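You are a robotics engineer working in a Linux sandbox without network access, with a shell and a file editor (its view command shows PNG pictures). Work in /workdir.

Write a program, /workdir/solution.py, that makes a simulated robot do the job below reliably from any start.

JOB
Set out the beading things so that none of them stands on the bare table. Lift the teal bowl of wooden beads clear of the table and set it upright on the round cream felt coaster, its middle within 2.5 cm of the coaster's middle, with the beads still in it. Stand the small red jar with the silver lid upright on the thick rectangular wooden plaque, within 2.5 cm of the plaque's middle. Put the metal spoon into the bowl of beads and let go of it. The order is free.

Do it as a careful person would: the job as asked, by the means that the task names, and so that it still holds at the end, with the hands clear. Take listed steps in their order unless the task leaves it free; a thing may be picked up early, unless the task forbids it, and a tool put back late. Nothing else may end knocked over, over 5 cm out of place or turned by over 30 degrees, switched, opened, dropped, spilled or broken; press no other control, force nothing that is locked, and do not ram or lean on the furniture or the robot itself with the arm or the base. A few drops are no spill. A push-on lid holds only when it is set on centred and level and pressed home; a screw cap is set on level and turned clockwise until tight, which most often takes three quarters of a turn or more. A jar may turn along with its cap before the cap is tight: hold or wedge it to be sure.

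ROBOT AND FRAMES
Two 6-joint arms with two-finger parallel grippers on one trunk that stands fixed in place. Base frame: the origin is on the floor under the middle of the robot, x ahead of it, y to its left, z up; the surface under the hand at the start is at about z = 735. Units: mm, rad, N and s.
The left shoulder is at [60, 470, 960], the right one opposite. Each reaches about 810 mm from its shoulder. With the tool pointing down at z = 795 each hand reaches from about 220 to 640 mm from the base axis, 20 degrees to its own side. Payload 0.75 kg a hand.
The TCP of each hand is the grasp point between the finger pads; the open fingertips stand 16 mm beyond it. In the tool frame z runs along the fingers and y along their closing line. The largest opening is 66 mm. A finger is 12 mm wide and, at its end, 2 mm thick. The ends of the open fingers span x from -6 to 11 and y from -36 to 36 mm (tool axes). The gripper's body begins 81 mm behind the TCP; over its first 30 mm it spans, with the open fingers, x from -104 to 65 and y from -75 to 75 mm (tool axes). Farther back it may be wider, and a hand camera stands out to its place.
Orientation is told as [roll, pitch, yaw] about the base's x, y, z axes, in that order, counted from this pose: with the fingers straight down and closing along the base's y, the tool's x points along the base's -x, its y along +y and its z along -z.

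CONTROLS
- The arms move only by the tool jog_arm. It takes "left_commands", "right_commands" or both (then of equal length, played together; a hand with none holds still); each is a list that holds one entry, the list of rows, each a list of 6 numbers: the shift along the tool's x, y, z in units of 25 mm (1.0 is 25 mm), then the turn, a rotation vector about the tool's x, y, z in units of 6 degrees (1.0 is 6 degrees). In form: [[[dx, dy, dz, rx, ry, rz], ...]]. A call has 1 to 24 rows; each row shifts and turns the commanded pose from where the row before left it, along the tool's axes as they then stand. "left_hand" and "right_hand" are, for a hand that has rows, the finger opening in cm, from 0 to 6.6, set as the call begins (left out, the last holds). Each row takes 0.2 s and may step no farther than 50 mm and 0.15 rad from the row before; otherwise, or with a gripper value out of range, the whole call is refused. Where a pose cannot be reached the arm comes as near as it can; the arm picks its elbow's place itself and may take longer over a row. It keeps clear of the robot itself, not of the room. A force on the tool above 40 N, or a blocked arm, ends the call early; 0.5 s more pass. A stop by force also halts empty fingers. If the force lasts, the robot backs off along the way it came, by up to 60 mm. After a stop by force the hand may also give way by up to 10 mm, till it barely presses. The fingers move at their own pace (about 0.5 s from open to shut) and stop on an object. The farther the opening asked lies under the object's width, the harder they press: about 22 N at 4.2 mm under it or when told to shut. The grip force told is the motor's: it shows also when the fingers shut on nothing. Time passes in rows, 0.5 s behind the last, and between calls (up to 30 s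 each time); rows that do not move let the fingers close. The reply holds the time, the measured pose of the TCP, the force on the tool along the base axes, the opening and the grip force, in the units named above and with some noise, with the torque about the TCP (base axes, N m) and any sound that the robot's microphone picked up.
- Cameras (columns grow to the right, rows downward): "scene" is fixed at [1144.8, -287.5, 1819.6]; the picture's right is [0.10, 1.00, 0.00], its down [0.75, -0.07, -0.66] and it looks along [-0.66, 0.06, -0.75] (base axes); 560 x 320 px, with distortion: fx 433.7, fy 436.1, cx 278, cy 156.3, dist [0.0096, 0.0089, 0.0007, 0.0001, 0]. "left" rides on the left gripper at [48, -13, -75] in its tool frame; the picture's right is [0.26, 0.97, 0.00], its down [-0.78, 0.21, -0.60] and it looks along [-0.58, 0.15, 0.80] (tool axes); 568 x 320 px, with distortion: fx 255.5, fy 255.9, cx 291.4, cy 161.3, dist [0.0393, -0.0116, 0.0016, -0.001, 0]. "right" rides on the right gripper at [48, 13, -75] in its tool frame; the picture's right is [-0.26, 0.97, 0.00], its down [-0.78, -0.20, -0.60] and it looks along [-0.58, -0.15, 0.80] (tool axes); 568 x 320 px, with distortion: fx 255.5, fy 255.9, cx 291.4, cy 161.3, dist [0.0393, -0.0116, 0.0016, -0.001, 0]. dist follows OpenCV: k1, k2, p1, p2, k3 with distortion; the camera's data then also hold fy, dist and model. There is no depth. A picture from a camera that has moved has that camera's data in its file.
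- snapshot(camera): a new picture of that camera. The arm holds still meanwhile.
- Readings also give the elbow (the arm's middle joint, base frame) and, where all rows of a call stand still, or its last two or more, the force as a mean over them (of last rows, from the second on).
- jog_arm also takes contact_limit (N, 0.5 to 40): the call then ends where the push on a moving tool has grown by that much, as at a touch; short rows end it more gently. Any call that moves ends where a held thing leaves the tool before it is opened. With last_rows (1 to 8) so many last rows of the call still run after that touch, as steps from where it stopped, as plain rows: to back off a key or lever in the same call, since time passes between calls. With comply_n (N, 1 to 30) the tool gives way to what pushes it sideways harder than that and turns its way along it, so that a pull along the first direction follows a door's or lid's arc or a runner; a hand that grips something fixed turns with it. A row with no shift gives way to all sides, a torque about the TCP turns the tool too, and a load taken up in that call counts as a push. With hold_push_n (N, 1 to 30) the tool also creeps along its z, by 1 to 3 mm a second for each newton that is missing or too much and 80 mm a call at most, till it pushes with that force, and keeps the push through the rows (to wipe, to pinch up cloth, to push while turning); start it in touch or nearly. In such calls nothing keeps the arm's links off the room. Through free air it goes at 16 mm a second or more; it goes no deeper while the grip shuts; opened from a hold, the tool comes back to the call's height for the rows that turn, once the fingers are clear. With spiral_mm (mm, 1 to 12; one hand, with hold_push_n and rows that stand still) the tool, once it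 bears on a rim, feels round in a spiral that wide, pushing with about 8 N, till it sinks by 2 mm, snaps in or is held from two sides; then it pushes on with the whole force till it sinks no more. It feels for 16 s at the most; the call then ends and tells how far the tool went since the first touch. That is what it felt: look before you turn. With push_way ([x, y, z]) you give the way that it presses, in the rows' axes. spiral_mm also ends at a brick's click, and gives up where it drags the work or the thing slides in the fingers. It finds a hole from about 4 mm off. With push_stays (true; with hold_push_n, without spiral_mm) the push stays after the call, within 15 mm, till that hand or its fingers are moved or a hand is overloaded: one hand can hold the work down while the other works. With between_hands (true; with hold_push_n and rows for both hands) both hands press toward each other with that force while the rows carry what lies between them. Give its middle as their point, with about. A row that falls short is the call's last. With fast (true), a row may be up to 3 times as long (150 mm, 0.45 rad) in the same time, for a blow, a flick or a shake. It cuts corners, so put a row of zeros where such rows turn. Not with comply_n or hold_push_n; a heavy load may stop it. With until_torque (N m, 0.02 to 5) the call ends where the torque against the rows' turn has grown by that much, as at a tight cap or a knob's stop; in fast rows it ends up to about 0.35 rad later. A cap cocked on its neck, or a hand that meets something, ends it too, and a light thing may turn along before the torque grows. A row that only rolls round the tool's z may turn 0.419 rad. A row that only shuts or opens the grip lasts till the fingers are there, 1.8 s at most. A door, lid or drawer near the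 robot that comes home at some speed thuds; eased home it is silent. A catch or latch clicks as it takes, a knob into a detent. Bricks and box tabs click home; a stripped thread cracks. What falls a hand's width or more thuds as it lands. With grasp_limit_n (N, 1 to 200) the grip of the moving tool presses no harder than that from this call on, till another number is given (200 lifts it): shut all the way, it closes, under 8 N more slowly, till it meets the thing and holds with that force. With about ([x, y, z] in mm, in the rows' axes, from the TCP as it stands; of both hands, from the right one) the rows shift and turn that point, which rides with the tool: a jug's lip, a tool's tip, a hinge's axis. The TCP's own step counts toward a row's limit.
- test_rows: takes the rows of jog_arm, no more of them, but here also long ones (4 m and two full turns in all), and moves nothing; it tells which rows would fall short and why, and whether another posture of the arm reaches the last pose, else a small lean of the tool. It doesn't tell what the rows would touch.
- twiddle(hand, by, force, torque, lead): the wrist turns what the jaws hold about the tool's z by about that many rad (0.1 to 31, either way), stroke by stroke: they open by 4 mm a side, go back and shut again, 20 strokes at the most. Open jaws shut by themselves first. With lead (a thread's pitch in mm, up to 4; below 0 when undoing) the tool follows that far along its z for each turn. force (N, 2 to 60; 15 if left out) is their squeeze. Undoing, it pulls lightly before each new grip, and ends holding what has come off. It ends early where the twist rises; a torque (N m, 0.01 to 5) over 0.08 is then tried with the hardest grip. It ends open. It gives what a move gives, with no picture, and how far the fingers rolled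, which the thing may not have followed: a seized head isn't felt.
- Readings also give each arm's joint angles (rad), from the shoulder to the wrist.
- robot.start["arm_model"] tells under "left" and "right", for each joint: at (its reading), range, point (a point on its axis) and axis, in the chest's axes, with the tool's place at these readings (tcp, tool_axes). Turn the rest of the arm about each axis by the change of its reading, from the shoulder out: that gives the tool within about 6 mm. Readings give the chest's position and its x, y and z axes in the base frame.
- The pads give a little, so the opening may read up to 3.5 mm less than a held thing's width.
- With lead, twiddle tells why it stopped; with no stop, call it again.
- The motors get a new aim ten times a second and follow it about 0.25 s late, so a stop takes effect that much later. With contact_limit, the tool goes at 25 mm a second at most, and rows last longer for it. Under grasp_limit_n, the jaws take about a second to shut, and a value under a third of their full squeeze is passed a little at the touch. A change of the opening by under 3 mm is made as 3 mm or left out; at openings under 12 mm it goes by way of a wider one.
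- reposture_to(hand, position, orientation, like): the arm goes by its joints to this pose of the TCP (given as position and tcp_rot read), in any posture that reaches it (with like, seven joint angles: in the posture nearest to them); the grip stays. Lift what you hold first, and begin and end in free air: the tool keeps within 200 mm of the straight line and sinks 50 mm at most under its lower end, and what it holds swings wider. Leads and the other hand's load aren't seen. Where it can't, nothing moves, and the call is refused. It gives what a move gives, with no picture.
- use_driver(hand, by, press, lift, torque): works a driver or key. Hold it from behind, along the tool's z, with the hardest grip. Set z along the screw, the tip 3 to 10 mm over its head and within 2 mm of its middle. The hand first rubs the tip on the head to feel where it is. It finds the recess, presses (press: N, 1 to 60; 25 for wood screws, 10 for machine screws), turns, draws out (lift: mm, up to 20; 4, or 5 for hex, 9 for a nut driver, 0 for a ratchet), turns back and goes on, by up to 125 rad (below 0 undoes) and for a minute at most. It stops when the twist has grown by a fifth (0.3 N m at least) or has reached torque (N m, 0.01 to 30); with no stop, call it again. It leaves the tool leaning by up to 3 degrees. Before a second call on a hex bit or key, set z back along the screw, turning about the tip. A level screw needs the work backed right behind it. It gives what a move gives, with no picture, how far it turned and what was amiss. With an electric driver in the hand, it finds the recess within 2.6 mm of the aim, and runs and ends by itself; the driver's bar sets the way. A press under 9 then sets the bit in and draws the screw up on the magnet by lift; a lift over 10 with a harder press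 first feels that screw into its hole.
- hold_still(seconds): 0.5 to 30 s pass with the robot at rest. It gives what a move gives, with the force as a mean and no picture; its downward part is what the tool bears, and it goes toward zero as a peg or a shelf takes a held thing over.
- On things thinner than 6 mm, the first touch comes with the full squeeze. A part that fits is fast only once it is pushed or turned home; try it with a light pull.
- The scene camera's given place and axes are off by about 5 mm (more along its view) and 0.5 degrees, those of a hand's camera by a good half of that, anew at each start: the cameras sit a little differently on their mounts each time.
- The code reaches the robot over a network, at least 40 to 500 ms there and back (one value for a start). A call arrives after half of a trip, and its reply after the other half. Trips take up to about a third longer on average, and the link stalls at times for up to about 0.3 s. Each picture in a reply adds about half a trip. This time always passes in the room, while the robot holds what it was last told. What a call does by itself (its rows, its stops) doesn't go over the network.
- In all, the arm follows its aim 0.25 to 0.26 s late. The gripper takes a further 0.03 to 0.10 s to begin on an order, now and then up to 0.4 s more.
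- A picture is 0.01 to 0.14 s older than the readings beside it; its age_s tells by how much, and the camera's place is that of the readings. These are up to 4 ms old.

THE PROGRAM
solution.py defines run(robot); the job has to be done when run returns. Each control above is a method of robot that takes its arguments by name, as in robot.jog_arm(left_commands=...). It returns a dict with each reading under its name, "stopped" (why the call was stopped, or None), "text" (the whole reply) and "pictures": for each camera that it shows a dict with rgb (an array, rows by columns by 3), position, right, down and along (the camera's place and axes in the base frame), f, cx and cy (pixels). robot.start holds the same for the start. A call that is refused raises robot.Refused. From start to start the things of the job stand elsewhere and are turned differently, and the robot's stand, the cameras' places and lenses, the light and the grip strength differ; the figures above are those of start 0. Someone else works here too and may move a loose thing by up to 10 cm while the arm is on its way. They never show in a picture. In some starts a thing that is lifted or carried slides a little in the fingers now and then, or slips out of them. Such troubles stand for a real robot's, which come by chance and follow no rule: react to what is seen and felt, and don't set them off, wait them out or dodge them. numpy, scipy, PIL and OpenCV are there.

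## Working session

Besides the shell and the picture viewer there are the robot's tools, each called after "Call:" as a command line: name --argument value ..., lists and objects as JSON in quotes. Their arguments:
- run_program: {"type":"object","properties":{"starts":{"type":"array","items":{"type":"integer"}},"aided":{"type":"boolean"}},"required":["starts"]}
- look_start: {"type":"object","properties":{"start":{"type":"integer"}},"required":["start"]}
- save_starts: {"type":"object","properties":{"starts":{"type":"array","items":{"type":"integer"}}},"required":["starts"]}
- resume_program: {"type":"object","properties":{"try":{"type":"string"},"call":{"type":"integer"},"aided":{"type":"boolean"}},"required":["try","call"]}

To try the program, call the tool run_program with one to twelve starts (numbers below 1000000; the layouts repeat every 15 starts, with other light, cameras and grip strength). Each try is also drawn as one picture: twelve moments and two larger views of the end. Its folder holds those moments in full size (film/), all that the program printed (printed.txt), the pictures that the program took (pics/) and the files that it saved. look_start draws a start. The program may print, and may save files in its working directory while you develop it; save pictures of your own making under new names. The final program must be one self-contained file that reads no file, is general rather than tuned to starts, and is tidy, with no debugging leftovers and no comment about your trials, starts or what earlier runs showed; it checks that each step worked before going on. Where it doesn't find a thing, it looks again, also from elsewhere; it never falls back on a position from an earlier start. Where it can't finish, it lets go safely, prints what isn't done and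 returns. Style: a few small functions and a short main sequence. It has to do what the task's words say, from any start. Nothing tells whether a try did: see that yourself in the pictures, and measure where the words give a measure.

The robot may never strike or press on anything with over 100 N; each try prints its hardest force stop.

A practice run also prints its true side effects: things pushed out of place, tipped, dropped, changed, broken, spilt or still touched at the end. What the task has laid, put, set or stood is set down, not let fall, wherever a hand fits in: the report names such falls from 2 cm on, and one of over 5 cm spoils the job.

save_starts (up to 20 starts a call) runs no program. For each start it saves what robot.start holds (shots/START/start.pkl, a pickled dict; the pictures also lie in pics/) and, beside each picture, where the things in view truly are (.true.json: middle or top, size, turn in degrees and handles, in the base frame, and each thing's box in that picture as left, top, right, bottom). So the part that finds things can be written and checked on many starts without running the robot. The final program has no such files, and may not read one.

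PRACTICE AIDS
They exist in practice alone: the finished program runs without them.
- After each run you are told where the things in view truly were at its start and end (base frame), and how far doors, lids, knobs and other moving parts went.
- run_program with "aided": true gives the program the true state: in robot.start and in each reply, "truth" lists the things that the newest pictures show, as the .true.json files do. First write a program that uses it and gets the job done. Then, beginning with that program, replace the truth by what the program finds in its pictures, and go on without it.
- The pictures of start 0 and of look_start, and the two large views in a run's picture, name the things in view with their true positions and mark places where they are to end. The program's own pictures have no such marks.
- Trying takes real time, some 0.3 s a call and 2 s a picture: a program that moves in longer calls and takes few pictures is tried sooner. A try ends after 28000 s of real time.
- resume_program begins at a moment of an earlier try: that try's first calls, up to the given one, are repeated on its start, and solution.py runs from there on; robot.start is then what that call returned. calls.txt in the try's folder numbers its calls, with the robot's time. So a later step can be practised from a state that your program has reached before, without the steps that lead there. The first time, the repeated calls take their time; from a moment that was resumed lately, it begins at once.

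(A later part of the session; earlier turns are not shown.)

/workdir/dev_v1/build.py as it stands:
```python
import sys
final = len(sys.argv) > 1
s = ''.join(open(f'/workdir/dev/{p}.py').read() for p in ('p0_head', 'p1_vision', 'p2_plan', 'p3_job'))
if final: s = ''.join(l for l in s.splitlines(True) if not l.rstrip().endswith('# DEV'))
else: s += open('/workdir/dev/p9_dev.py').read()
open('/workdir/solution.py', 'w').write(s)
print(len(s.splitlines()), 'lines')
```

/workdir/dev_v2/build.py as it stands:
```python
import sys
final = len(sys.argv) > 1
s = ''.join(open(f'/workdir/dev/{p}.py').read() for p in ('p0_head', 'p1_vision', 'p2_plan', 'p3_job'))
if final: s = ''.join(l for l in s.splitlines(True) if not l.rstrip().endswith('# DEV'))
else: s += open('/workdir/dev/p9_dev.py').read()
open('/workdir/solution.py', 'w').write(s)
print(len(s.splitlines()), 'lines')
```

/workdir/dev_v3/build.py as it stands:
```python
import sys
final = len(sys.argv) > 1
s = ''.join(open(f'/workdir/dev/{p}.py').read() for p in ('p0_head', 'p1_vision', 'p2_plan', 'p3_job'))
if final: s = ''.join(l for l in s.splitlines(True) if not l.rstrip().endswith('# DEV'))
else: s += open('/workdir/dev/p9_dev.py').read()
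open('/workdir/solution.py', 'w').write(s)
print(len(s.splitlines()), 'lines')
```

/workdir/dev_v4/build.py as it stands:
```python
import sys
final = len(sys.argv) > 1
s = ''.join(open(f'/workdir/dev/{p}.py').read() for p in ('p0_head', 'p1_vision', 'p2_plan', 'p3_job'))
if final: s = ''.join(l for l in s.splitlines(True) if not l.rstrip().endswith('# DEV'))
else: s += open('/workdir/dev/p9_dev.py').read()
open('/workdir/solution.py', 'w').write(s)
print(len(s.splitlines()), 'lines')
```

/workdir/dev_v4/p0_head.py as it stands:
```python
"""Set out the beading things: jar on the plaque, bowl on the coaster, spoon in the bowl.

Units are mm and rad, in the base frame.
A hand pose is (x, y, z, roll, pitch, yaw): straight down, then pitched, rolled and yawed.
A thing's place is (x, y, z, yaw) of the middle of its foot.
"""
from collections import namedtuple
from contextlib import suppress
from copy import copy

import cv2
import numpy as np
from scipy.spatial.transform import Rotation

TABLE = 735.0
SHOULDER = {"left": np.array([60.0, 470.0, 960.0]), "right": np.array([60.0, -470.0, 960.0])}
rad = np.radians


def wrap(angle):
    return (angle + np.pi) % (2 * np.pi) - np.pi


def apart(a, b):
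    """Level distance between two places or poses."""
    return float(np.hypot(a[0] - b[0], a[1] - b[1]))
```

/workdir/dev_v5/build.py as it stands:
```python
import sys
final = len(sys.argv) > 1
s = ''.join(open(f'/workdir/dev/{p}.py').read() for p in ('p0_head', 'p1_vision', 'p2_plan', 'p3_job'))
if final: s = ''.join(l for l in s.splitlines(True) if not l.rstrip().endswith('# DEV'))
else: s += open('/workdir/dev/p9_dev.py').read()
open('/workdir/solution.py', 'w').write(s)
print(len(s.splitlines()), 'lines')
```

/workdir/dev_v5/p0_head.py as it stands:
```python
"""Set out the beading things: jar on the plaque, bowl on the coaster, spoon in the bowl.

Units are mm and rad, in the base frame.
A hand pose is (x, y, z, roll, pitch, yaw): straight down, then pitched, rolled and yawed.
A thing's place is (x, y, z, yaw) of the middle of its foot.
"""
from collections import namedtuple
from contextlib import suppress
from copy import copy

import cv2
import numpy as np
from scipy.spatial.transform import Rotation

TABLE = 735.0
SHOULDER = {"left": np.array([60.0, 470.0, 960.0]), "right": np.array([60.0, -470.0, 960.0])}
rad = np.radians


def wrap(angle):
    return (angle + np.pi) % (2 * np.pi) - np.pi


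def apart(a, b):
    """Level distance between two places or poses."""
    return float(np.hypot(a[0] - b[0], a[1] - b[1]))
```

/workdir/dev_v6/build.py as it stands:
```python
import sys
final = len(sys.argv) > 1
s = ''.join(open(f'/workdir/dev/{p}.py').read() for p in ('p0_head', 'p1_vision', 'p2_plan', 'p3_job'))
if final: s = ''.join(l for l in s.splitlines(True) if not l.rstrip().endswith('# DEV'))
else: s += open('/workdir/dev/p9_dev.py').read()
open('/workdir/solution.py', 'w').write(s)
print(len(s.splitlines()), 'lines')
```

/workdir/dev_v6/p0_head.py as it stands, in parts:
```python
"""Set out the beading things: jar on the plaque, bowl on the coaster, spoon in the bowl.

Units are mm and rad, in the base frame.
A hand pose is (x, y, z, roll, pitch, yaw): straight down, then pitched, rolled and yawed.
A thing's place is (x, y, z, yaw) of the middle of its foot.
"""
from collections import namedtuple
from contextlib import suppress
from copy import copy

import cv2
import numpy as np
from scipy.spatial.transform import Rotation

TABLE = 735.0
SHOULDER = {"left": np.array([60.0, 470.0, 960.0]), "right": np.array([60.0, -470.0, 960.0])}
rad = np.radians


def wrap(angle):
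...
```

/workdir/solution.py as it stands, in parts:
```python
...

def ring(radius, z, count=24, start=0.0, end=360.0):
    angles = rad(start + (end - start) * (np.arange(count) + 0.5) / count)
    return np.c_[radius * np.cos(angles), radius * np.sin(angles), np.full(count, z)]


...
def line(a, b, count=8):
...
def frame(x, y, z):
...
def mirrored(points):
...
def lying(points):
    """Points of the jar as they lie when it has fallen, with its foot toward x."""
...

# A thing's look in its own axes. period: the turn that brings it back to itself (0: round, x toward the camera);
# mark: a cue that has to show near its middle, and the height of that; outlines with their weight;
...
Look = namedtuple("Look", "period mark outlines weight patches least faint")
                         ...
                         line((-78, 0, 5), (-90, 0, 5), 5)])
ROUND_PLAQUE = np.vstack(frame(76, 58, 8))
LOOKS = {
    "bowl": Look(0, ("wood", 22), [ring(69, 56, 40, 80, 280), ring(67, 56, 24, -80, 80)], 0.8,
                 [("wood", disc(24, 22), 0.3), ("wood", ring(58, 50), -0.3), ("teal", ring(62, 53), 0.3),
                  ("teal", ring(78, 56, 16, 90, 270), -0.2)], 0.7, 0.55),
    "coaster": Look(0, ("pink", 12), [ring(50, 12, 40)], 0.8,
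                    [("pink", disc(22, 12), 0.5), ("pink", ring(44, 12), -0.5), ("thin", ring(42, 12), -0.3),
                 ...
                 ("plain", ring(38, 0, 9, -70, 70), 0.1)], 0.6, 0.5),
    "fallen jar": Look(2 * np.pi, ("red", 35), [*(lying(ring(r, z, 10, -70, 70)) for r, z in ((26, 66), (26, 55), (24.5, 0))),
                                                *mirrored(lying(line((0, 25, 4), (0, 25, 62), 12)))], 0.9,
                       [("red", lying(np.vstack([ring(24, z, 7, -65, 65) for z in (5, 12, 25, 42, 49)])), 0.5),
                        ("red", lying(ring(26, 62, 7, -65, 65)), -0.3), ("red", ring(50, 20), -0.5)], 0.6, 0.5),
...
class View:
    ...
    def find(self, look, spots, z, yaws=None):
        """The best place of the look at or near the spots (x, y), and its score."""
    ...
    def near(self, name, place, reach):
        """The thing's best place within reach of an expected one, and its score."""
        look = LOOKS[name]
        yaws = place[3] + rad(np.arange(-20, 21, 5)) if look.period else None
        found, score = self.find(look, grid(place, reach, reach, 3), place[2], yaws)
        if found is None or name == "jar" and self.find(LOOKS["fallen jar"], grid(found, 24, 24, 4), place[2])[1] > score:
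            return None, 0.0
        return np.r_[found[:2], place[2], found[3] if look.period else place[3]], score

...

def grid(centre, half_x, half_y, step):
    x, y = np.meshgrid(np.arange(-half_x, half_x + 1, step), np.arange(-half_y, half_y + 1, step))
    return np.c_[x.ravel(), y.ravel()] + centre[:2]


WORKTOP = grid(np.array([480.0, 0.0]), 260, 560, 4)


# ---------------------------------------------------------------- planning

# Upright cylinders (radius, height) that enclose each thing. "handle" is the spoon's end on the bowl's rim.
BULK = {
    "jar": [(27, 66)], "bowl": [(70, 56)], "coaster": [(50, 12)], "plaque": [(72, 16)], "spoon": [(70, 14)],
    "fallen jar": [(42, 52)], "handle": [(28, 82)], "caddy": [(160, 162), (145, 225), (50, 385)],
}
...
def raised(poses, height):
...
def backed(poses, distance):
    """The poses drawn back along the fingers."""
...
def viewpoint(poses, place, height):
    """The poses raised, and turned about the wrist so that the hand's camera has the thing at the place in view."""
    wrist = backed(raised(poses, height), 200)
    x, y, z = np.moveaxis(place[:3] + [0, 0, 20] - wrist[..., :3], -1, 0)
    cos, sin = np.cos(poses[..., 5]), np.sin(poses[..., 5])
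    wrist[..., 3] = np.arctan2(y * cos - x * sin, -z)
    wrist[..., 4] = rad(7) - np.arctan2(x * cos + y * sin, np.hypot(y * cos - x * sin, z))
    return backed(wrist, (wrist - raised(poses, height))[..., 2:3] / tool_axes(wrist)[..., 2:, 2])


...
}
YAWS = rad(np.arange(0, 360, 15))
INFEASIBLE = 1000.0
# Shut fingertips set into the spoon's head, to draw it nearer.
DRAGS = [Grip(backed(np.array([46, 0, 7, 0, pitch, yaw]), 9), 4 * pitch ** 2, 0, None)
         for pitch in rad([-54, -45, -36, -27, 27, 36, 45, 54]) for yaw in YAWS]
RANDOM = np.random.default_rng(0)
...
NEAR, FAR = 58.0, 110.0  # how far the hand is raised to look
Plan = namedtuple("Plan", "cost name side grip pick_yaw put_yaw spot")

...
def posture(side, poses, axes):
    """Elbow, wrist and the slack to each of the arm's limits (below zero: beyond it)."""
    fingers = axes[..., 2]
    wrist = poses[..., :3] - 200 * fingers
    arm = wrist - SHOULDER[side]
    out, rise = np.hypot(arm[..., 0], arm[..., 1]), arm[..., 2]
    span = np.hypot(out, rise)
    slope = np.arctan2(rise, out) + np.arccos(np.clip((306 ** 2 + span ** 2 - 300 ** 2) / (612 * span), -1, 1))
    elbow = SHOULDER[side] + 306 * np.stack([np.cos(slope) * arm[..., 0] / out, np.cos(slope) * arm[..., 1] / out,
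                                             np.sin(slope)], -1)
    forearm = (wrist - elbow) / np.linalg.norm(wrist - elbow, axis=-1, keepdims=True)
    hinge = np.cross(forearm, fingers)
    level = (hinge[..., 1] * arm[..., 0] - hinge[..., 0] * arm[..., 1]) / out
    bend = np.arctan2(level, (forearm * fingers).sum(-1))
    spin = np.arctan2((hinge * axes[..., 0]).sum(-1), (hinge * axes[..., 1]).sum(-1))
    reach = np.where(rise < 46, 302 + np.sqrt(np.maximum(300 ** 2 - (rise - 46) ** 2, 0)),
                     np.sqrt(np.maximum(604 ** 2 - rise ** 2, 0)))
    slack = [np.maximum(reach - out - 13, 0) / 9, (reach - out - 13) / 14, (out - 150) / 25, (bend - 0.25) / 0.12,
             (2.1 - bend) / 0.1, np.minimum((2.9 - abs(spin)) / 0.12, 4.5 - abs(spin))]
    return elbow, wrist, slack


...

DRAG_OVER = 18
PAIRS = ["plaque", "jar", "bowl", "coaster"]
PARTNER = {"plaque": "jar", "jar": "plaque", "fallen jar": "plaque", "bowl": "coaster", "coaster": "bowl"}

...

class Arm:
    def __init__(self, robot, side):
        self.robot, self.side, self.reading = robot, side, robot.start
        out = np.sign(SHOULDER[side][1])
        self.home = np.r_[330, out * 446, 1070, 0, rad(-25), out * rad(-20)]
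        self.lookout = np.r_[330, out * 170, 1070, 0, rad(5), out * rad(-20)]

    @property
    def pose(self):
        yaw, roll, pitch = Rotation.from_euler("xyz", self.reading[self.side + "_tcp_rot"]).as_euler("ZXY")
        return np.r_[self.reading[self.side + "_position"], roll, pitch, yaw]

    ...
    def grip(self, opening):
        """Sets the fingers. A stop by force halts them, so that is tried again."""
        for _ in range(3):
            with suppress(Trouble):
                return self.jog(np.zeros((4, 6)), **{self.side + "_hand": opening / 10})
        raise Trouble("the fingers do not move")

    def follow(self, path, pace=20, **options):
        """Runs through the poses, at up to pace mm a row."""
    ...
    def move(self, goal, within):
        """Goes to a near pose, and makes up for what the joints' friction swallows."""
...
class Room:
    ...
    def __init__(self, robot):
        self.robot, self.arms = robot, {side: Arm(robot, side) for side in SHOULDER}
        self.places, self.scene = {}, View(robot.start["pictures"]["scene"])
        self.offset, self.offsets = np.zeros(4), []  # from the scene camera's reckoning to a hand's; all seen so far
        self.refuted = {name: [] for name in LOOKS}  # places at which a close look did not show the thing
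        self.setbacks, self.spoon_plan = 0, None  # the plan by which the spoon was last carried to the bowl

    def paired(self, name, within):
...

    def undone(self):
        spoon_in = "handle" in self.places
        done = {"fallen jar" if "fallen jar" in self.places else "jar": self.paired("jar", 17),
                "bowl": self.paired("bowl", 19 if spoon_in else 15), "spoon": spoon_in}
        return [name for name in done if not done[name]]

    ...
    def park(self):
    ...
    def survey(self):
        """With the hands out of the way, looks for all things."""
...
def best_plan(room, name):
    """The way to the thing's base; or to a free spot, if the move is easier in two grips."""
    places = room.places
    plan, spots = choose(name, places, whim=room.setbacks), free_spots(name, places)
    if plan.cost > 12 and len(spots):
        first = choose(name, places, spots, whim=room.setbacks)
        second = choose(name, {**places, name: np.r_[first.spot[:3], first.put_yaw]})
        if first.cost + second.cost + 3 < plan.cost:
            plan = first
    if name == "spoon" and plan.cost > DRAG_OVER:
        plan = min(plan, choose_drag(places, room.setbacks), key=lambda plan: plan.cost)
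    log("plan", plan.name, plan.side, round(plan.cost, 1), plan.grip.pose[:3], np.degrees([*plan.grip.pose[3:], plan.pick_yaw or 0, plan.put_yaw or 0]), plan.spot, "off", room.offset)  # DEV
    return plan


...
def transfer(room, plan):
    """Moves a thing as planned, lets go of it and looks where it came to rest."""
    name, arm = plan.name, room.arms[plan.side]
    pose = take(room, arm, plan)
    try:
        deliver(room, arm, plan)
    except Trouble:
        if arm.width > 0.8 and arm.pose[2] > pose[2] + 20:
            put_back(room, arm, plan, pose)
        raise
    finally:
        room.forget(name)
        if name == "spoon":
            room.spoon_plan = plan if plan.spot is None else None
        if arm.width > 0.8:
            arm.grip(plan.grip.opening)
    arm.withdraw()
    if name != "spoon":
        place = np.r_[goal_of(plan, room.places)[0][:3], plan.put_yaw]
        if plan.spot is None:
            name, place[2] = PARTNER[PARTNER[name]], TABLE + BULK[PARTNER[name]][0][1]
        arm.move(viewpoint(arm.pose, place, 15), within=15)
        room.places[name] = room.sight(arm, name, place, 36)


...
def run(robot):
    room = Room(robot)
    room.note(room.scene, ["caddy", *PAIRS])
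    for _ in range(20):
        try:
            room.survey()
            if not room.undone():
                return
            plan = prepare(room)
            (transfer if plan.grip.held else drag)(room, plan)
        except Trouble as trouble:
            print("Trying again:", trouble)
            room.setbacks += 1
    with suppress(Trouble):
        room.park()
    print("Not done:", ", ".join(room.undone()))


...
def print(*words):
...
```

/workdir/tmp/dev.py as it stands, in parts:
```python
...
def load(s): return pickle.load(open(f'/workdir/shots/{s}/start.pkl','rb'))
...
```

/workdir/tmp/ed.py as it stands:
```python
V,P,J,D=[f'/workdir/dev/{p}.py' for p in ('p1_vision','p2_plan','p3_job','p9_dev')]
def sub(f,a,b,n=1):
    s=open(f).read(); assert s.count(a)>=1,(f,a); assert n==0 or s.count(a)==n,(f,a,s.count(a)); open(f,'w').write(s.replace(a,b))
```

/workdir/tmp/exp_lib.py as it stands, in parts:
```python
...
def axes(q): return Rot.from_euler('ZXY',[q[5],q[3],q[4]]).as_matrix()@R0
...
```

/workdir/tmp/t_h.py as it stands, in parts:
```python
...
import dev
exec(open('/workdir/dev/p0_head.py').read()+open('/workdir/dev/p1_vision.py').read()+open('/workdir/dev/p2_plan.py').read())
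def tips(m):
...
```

View /workdir/runs/029_start115/film.png

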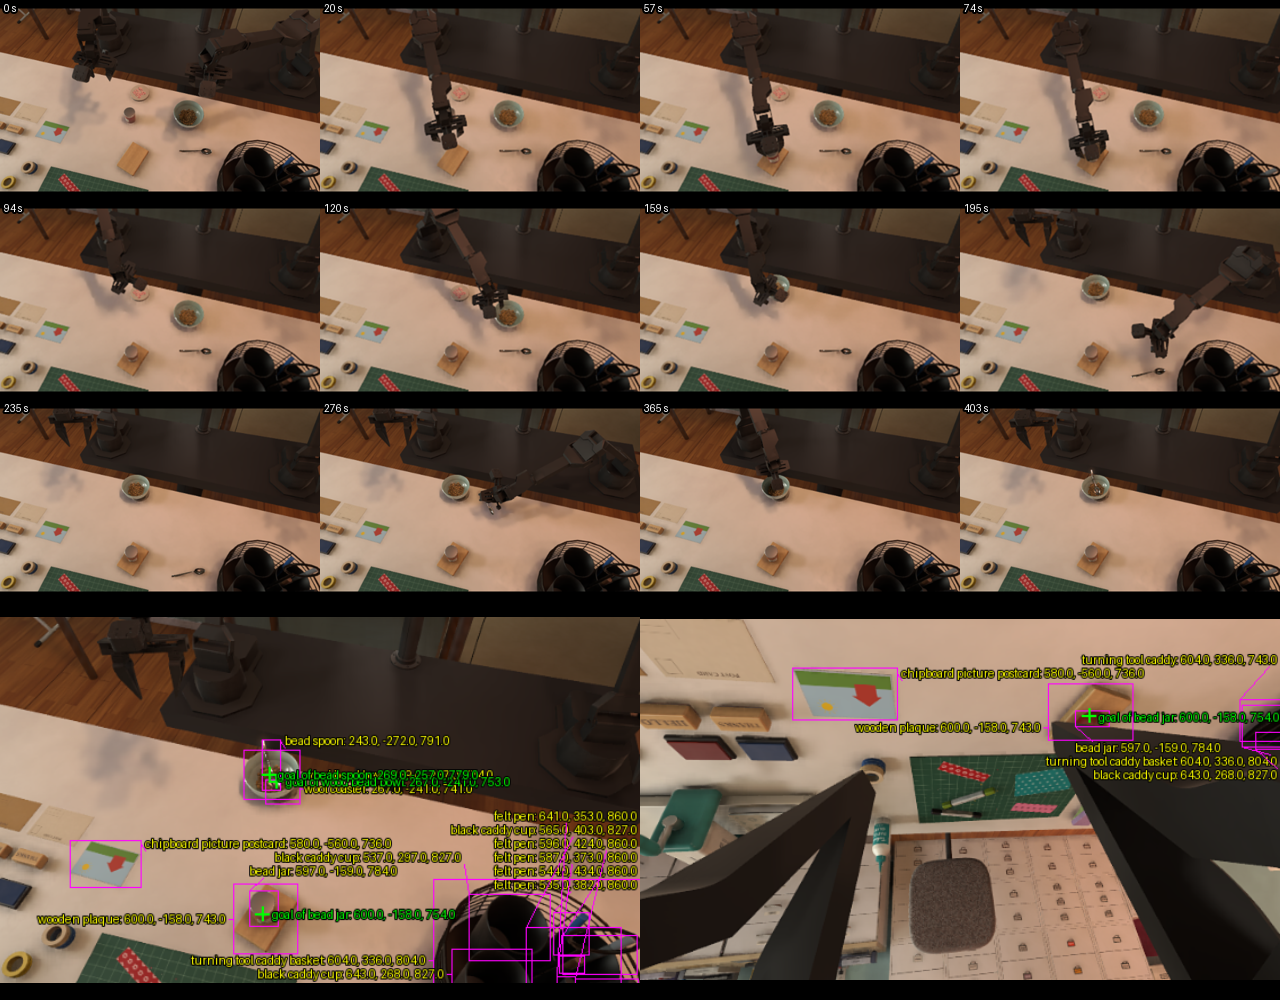

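```bash
cd /workdir/runs; grep -n "put jar" -B14 029_start115/log.txt | cut -c1-190; grep "snap scene" 029_*/log.txt | awk -F: '{a[$1]=$0} END{for(k in a) print a[k]}' | cut -c1-260; grep -n "Trying again: the spoon" -B10 -A3 029_start112/log.txt | cut -c1-200; grep -n "put jar" -B8 029_start108/log.txt | cut -c1-190
```

```text
62-  #45 r t62.1 n1 [612.1, -152.3, 828.2] [  0 -24  30] F [21.8, 12.8, 9.7] w 47.6 32.7 HELD jar [25.  1. 36.] tilt 3 
63-  #46 r t62.8 n1 [611.7, -152.5, 828.1] [  0 -23  30] F [25.7, 15.6, 9.9] w 47.6 32.9 HELD jar [25.  1. 36.] tilt 3 
64-  #47 r t63.6 n1 [611.3, -153.0, 827.9] [  0 -24  30] F [5.1, 3.1, 8.4] w 47.6 32.4 HELD jar [25.  1. 36.] tilt 3 
65-  #48 r t64.4 n1 [610.9, -153.3, 827.8] [  0 -23  30] F [25.4, 14.2, 12.7] w 47.6 33.2 HELD jar [26.  1. 35.] tilt 3 
66-  #49 r t65.1 n1 [610.8, -153.3, 827.8] [  0 -23  30] F [17.2, 10.0, 13.0] w 47.6 32.4 HELD jar [26.  1. 35.] tilt 3 
67-  #50 r t65.9 n1 [609.8, -154.3, 826.4] [  0 -23  30] F [3.3, 2.0, 12.3] w 47.6 32.9 HELD jar [27.  1. 35.] tilt 0 
68-  #51 r t66.7 n1 [609.8, -154.4, 826.4] [  0 -23  30] F [11.9, 6.1, 15.8] w 47.6 32.6 HELD jar [27.  1. 35.] tilt 0 
69-  #52 r t67.4 n1 [609.7, -154.4, 826.3] [  0 -23  30] F [2.5, 1.3, 16.3] w 47.6 33.5 HELD jar [26.  1. 35.] tilt 0 
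70-  #53 r t68.2 n1 [609.8, -154.4, 826.3] [  0 -23  30] F [18.4, 9.8, 20.1] w 47.6 33.1 HELD jar [27.  1. 35.] tilt 0 
71-  #54 r t69.0 n1 [609.8, -154.4, 826.3] [  0 -23  30] F [-10.6, -6.0, 17.7] w 47.6 33.2 HELD jar [27.  1. 35.] tilt 0 
72-  #55 r t69.7 n1 [609.9, -154.4, 826.2] [  0 -23  30] F [7.8, 4.7, 23.6] w 47.6 33.4 HELD jar [27.  1. 35.] tilt 0 
73-  #56 r t70.6 n1 [609.8, -154.4, 826.2] [  0 -23  30] F [-12.4, -8.2, 20.5] w 47.6 32.5 HELD jar [26.  1. 35.] tilt 0 
74-  #57 r t71.4 n1 [609.8, -154.4, 826.2] [  0 -23  30] F [0.5, -1.8, 25.0] w 47.6 33.5 HELD jar [26.  1. 35.] tilt 0 
75-lower [34.3 34.2 34.2 34.2 34.1 34.1 34.1] [20.1 17.7 23.6 20.5 25. ] 17.7 18 
76:put jar [ 608.06 -154.28  792.14    0.     -0.39    0.52] [ 1.74 -0.12 34.06  0.   -0.01 -0.01] 
029_start108/log.txt:#331 snap scene {'bowl': (317, -182, 775, 0), 'coaster': (312, -185, 741, 0), 'jar': (585, -28, 784, 0), 'plaque': (583, -27, 743, 0), 'spoon': (298, -199, 792, 24)}
029_start115/log.txt:#365 snap scene {'bowl': (269, -257, 775, 0), 'coaster': (267, -241, 741, 0), 'jar': (597, -159, 784, 0), 'plaque': (600, -158, 743, 0), 'spoon': (243, -272, 792, 25)}
029_start114/log.txt:#242 snap scene {'bowl': (376, -139, 775, 0), 'coaster': (374, -142, 741, 0), 'jar': (606, -213, 784, 0), 'plaque': (607, -204, 743, 0), 'spoon': (403, -154, 793, 24)}
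029_start113/log.txt:#411 snap scene {'bowl': (353, -192, 775, 0), 'coaster': (354, -178, 741, 0), 'jar': (536, -142, 784, 0), 'plaque': (538, -143, 743, 0), 'spoon': (337, -204, 790, 95)}
029_start112/log.txt:#320 snap scene {'bowl': (371, -99, 775, 0), 'coaster': (372, -94, 741, 0), 'jar': (614, -264, 784, 0), 'plaque': (604, -260, 743, 0), 'spoon': (386, -106, 792, 65)}
029_start111/log.txt:#236 snap scene {'bowl': (335, -89, 775, 0), 'coaster': (334, -94, 741, 0), 'jar': (569, -53, 784, 0), 'plaque': (573, -57, 743, 0), 'spoon': (310, -84, 791, 26)}
029_start110/log.txt:#289 snap scene {'bowl': (383, -356, 775, 0), 'coaster': (395, -350, 741, 0), 'jar': (525, -282, 784, 0), 'plaque': (537, -281, 743, 0), 'spoon': (339, -363, 795, 28)}
029_start109/log.txt:#300 snap scene {'bowl': (302, -233, 775, 0), 'coaster': (305, -221, 741, 0), 'jar': (583, -218, 784, 0), 'plaque': (587, -216, 743, 0), 'spoon': (279, -258, 793, 25)}
227-  #180 r t223.4 n1 [626.1, -87.3, 755.3] [  0 -36  31] F [-17.0, -11.8, 6.6] w 31.6 0.0  
228-  #181 r t224.2 n1 [626.9, -86.8, 755.0] [  0 -36  31] F [-18.8, -14.5, 7.2] w 31.6 0.1  
229-  #182 r t225.1 n1 [628.1, -85.7, 755.0] [  0 -36  31] F [-20.0, -14.6, 10.6] w 31.6 0.1  
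230-lower [22.5 17.1 16.2  9.5  7.4  7.1  7.1] [ 5.1  5.9  6.6  7.2 10.6] 5.1 20 
231-  #183 r t226.7 n4 [630.4, -87.4, 754.5] [  0 -36  31] F [-19.0, -14.7, 8.5] w 13.6 0.2  
232-  #184 r t227.6 n1 [630.5, -87.3, 754.5] [  0 -36  31] F [-10.0, -8.1, 6.9] w 13.9 0.5  
233-grasp spoon [626.77 -86.24 747.94   0.    -0.63   0.55] [ 3.73 -1.06  6.56 -0.   -0.01 -0.  ] 
234-  #185 r t229.2 n4 [629.4, -85.8, 754.5] [  0 -36  32] F [-4.8, -3.2, 6.2] w 4.8 26.2 HELD spoon [  1. -13.  15.] tilt 3 
235-  #186 r t230.9 n5 [623.8, -89.7, 778.5] [  0 -34  32] F [17.3, 11.9, -8.4] w 4.8 26.3 HELD spoon [  1. -12.  14.] tilt 3 
236-  #187 r t232.1 n3 [627.6, -86.9, 805.7] [  0 -36  32] F [-0.3, -0.9, -7.6] w 0.0 20.1 HELD spoon [  5. -12.  65.] tilt 9 
237:Trying again: the spoon is not in the fingers
238-  #188 r t233.1 n1 [627.9, -86.6, 807.5] [  0 -36  32] F [3.3, 3.2, 0.3] w 0.0 19.8 HELD spoon [  9. -13.  74.] tilt 0 STOP stopped in row 1 (right hand): the held thing left the tool; the command
239-Trying again: stopped in row 1 (right hand): the held thing left the tool; the commanded pose is now the measured one
240-  #189 r t233.9 n1 [627.4, -86.9, 807.1] [  0 -36  32] F [13.7, 9.8, -4.1] w 0.0 20.6 HELD spoon [  8. -13.  75.] tilt 0 
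93-  #65 r t112.8 n1 [587.1, -8.1, 818.4] [  0 -45  30] F [1.7, 3.2, 3.9] w 46.3 25.9 HELD jar [ 30. -15.  13.] tilt 9 
94-  #66 r t113.7 n1 [587.4, -8.6, 817.4] [  0 -45  30] F [-8.9, -9.9, 5.0] w 46.3 25.6 HELD jar [ 30. -16.  13.] tilt 9 
95-  #67 r t114.8 n1 [587.6, -8.7, 817.3] [  0 -45  30] F [-12.5, -11.0, 8.3] w 46.3 25.5 HELD jar [ 30. -15.  13.] tilt 9 
96-  #68 r t115.6 n1 [587.8, -8.3, 817.3] [  0 -45  30] F [-15.3, -13.9, 11.3] w 46.3 26.1 HELD jar [ 30. -16.  12.] tilt 8 
97-  #69 r t116.5 n1 [588.3, -7.9, 817.2] [  0 -45  30] F [-16.9, -17.7, 11.0] w 46.3 26.3 HELD jar [ 30. -15.  13.] tilt 8 
98-  #70 r t117.4 n1 [588.7, -7.7, 817.3] [  0 -46  30] F [-0.7, -1.7, 10.1] w 46.3 25.6 HELD jar [ 30. -15.  13.] tilt 8 
99-  #71 r t118.3 n1 [589.1, -7.7, 817.2] [  0 -46  30] F [-5.1, -2.0, 12.3] w 46.3 25.9 HELD jar [ 30. -16.  13.] tilt 8 
100-lower [23.  22.  21.9 21.9 21.8 21.9 21.8] [ 8.3 11.3 11.  10.1 12.3] 6.65 14 
101:put jar [587.28  -9.27 795.39   0.    -0.79   0.52] [ 1.82  1.57 21.81  0.   -0.01  0.  ] 
```

```bash
cd /workdir; python - <<'E'
import pickle,glob,numpy as np,json
C=[];Z=[];S=[]
for f in sorted(glob.glob('shots/*/start.pkl')):
    s=pickle.load(open(f,'rb'))
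    C.append(np.r_[s['chest position'],np.ravel(s['chest axes'])])
    S.append(np.r_[s['arm_model']['left']['joints'][0]['point'] if 'joints' in s['arm_model']['left'] else 0])
    t=json.load(open(glob.glob(f.replace('start.pkl','pics/*scene.true.json'))[0]))
    t=t if isinstance(t,list) else t.get('things',t)
    Z+= [x['centre'][2] for x in t if x['name']=='wooden plaque']
print(len(C),np.ptp(C,axis=0),np.ptp(S,axis=0),np.mean(S,axis=0),set(Z))
E
python dev/build.py final; awk 'length>120{print FILENAME": "FNR": "length}' solution.py; python -m pyflakes solution.py 2>&1 | head; python --version; python -m pycodestyle --max-line-length=120 solution.py 2>&1 | head -5
```

```text
75 [6.e-01 5.e-01 5.e-01 0.e+00 2.e-04 0.e+00 2.e-04 0.e+00 0.e+00 0.e+00
 0.e+00 0.e+00] [0] [0.] {743.0}
885 lines
solution.py: 78: 126
solution.py: 225: 122
python3.13: No module named pyflakes
Python 3.13.15
python3.13: No module named pycodestyle
```

```bash
cd /workdir/tmp; python - <<'E'
from ed import *
H='/workdir/dev/p0_head.py'
s=open(H).read()
s=s.replace('''Units are mm and rad, in the base frame.
''','''Each round parks the hands, looks at the table and makes one move, till all three things are seen in place.
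Units are mm and rad, in the base frame.
''')
open(H,'w').write(s)
sub(V,'''ROUND_PLAQUE = np.vstack(frame(76, 58, 8))
''','''ROUND_PLAQUE = np.vstack(frame(76, 58, 8))
JAR_RIMS = [ring(radius, z, 10, -70, 70) for radius, z in ((26, 66), (26, 55), (24.5, 0))]
''')
sub(V,'''    "fallen jar": Look(2 * np.pi, ("red", 35), [*(lying(ring(r, z, 10, -70, 70)) for r, z in ((26, 66), (26, 55), (24.5, 0))),
                                                *mirrored(lying(line((0, 25, 4), (0, 25, 62), 12)))], 0.9,
''','''    "fallen jar": Look(2 * np.pi, ("red", 35),
                       [*map(lying, JAR_RIMS), *mirrored(lying(line((0, 25, 4), (0, 25, 62), 12)))], 0.9,
''')
sub(V,'''        if found is None or name == "jar" and self.find(LOOKS["fallen jar"], grid(found, 24, 24, 4), place[2])[1] > score:
            return None, 0.0
''','''        if found is None:
            return None, 0.0
        if name == "jar" and self.find(LOOKS["fallen jar"], grid(found, 24, 24, 4), place[2])[1] > score:
            return None, 0.0
''')
sub(V,'''

def grid(centre, half_x, half_y, step):
    x, y = np.meshgrid(np.arange(-half_x, half_x + 1, step), np.arange(-half_y, half_y + 1, step))
    return np.c_[x.ravel(), y.ravel()] + centre[:2]


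WORKTOP = grid(np.array([480.0, 0.0]), 260, 560, 4)

''','''

''')
sub(V,'''def ring(radius, z, count=24''','''def grid(centre, half_x, half_y, step):
    x, y = np.meshgrid(np.arange(-half_x, half_x + 1, step), np.arange(-half_y, half_y + 1, step))
    return np.c_[x.ravel(), y.ravel()] + centre[:2]


def ring(radius, z, count=24''')
sub(V,'''# A thing's look in its own axes.''','''WORKTOP = grid(np.array([480.0, 0.0]), 260, 560, 4)  # where things are searched for
# A thing's look in its own axes.''')
sub(P,'''YAWS = rad(np.arange(0, 360, 15))
INFEASIBLE = 1000.0
''','''YAWS = rad(np.arange(0, 360, 15))
INFEASIBLE = 1000.0  # the cost from which on a pose is out of reach or meets something
AWKWARD = 18.0  # the cost from which on the spoon may be drawn nearer first
UPPER_ARM, FOREARM, HAND = 306.0, 300.0, 200.0  # lengths from the shoulder to the elbow, the wrist and the TCP
''')
sub(P,'''Plan = namedtuple("Plan", "cost name side grip pick_yaw put_yaw spot")''','''# A move. spot: a place on the table at which the thing is laid down on its way, or None for its base.
Plan = namedtuple("Plan", "cost name side grip pick_yaw put_yaw spot")''')
sub(P,'''    wrist = backed(raised(poses, height), 200)''','''    wrist = backed(raised(poses, height), HAND)''')
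sub(P,'''    wrist = poses[..., :3] - 200 * fingers''','''    wrist = poses[..., :3] - HAND * fingers''')
sub(P,'''    slope = np.arctan2(rise, out) + np.arccos(np.clip((306 ** 2 + span ** 2 - 300 ** 2) / (612 * span), -1, 1))
    elbow = SHOULDER[side] + 306 * np.stack([np.cos(slope) * arm[..., 0] / out, np.cos(slope) * arm[..., 1] / out,
                                             np.sin(slope)], -1)
''','''    cosine = (UPPER_ARM ** 2 + span ** 2 - FOREARM ** 2) / (2 * UPPER_ARM * span)
    slope = np.arctan2(rise, out) + np.arccos(np.clip(cosine, -1, 1))
    elbow = SHOULDER[side] + UPPER_ARM * np.stack(
        [np.cos(slope) * arm[..., 0] / out, np.cos(slope) * arm[..., 1] / out, np.sin(slope)], -1)
''')
sub(P,'''    reach = np.where(rise < 46, 302 + np.sqrt(np.maximum(300 ** 2 - (rise - 46) ** 2, 0)),
''','''    reach = np.where(rise < 46, 302 + np.sqrt(np.maximum(FOREARM ** 2 - (rise - 46) ** 2, 0)),  # shoulder at its stop
''')
sub(J,'''DRAG_OVER = 18
PAIRS = ["plaque", "jar", "bowl", "coaster"]
''','''PAIRS = ["plaque", "jar", "bowl", "coaster"]  # the things that end up standing on each other
''')
sub(J,'plan.cost > DRAG_OVER','plan.cost > AWKWARD')
sub(J,'''            name, place[2] = PARTNER[PARTNER[name]], TABLE + BULK[PARTNER[name]][0][1]
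''','''            name, place[2] = name.removeprefix("fallen "), TABLE + BULK[PARTNER[name]][0][1]
''')
sub(J,'''class Arm:
    def __init__''','''class Arm:
    """One arm with its gripper and camera, and its latest readings."""

    def __init__''')
sub(J,'''        self.setbacks, self.spoon_plan = 0, None  # the plan by which the spoon was last carried to the bowl
''','''        self.spoon_plan = None  # the plan by which the spoon was last carried to the bowl
        self.setbacks = 0
''')
sub(J,'''    def undone(self):
''','''    def undone(self):
        """The things that have not been seen in their places."""
''')
sub(J,'''    for _ in range(20):
        try:
            room.survey()''','''    for _ in range(ROUNDS):
        try:
            room.survey()''')
sub(J,'''PAIRS = ["plaque"''','''ROUNDS = 24
PAIRS = ["plaque"''')
E
cd ..; python dev/build.py final; awk 'length>120{print FILENAME": "FNR": "length}' solution.py
python - <<'E'
import ast,re
s=open('/workdir/solution.py').read(); t=ast.parse(s)
names=[n.name for n in ast.walk(t) if isinstance(n,(ast.FunctionDef,ast.ClassDef))]+[x.id for n in t.body if isinstance(n,ast.Assign) for y in n.targets for x in ast.walk(y) if isinstance(x,ast.Name)]+[a.name for n in t.body if isinstance(n,(ast.Import,ast.ImportFrom)) for a in n.names]
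print('once:',[n for n in names if len(re.findall(r'\b'+re.escape(n)+r'\b',s))<2])
print(sorted(((n.end_lineno-n.lineno+1,n.name) for n in ast.walk(t) if isinstance(n,ast.FunctionDef)),reverse=True)[:8])
E
grep -n "log(\|DEV\|truth\|open(" solution.py; sed -n 1,45p solution.py; grep -n -B4 -A3 "^# -----" solution.py | cut -c1-100
```

```text
896 lines
once: ['run', 'numpy']
[(30, 'take'), (27, '__init__'), (23, 'transfer'), (21, 'posture'), (20, 'find'), (19, 'note'), (18, 'deliver'), (16, 'survey')]
128:        logs = np.log(blur(picture["rgb"].astype(np.float32), 0.7) + 8)
"""Set out the beading things: jar on the plaque, bowl on the coaster, spoon in the bowl.

Each round parks the hands, looks at the table and makes one move, till all three things are seen in place.
Units are mm and rad, in the base frame.
A hand pose is (x, y, z, roll, pitch, yaw): straight down, then pitched, rolled and yawed.
A thing's place is (x, y, z, yaw) of the middle of its foot.
"""
from collections import namedtuple
from contextlib import suppress
from copy import copy

import cv2
import numpy as np
from scipy.spatial.transform import Rotation

TABLE = 735.0
SHOULDER = {"left": np.array([60.0, 470.0, 960.0]), "right": np.array([60.0, -470.0, 960.0])}
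rad = np.radians


def wrap(angle):
    return (angle + np.pi) % (2 * np.pi) - np.pi


def apart(a, b):
    """Level distance between two places or poses."""
    return float(np.hypot(a[0] - b[0], a[1] - b[1]))


# ---------------------------------------------------------------- seeing

def grid(centre, half_x, half_y, step):
    x, y = np.meshgrid(np.arange(-half_x, half_x + 1, step), np.arange(-half_y, half_y + 1, step))
    return np.c_[x.ravel(), y.ravel()] + centre[:2]


def ring(radius, z, count=24, start=0.0, end=360.0):
    angles = rad(start + (end - start) * (np.arange(count) + 0.5) / count)
    return np.c_[radius * np.cos(angles), radius * np.sin(angles), np.full(count, z)]


def disc(radius, z):
    return np.vstack([ring(radius, z, 12), ring(0.6 * radius, z, 8), ring(0.2 * radius, z, 3)])


26-    """Level distance between two places or poses."""
27-    return float(np.hypot(a[0] - b[0], a[1] - b[1]))
28-
29-
30:# ---------------------------------------------------------------- seeing
31-
32-def grid(centre, half_x, half_y, step):
33-    x, y = np.meshgrid(np.arange(-half_x, half_x + 1, step), np.arange(-half_y, half_y + 1, step)
--
249-        return fit[:4], float(scores.max())
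250-
251-
252-
253:# ---------------------------------------------------------------- planning
254-
255-# Upright cylinders (radius, height) that enclose each thing. "handle" is the spoon's end on the
256-BULK = {
--
498-        costs = strain(side, paths[:, 1:-1], places)
499-    fuss = abs(detours - [0, 0, 0 if load else 20]) @ [6, 0.015, 0.15 if load else 0.01]
500-    return paths[(costs.max(1) + costs.mean(1) + fuss).argmin()]
501-
502:# ---------------------------------------------------------------- acting
503-
504-ROUNDS = 24
505-PAIRS = ["plaque", "jar", "bowl", "coaster"]  # the things that end up standing on each other
```

```bash
cd /workdir/tmp; python - <<'E'
from ed import *
sub(J,'''    with suppress(Trouble):
        room.park()
    print("Not done:", ", ".join(room.undone()))
''','''    with suppress(Trouble):
        room.survey()
    if room.undone():
        print("Not done:", ", ".join(room.undone()))
''')
for p in ('p0_head','p1_vision','p2_plan','p3_job'):
    f=f'/workdir/dev/{p}.py'; s=open(f).read().strip('\n')+'\n'
    open(f,'w').write(s if p=='p0_head' else '\n\n'+s)
E
cd ..; python dev/build.py final; grep -n -B3 -A1 "^# -----" solution.py | cut -c1-80; tail -22 solution.py; python -c "import solution"; cp -r dev dev_v7; cp solution.py dev_v7/final.py; md5sum solution.py
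```

```text
897 lines
27-    return float(np.hypot(a[0] - b[0], a[1] - b[1]))
28-
29-
30:# ---------------------------------------------------------------- seeing
31-
--
249-        return fit[:4], float(scores.max())
250-
251-
252:# ---------------------------------------------------------------- planning
253-
--
499-    return paths[(costs.max(1) + costs.mean(1) + fuss).argmin()]
500-
501-
502:# ---------------------------------------------------------------- acting
503-
    take(room, arm, plan)
    room.forget("spoon")
    arm.follow([drawn(arm.pose)], 6, hold_push_n=3, push_way=(-tool_axes(arm.pose)[2]).tolist())


def run(robot):
    room = Room(robot)
    room.note(room.scene, ["caddy", *PAIRS])
    for _ in range(ROUNDS):
        try:
            room.survey()
            if not room.undone():
                return
            plan = prepare(room)
            (transfer if plan.grip.held else drag)(room, plan)
        except Trouble as trouble:
            print("Trying again:", trouble)
            room.setbacks += 1
    with suppress(Trouble):
        room.survey()
    if room.undone():
        print("Not done:", ", ".join(room.undone()))
b58a707d365743bbffef71b4bf44b998  solution.py
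```

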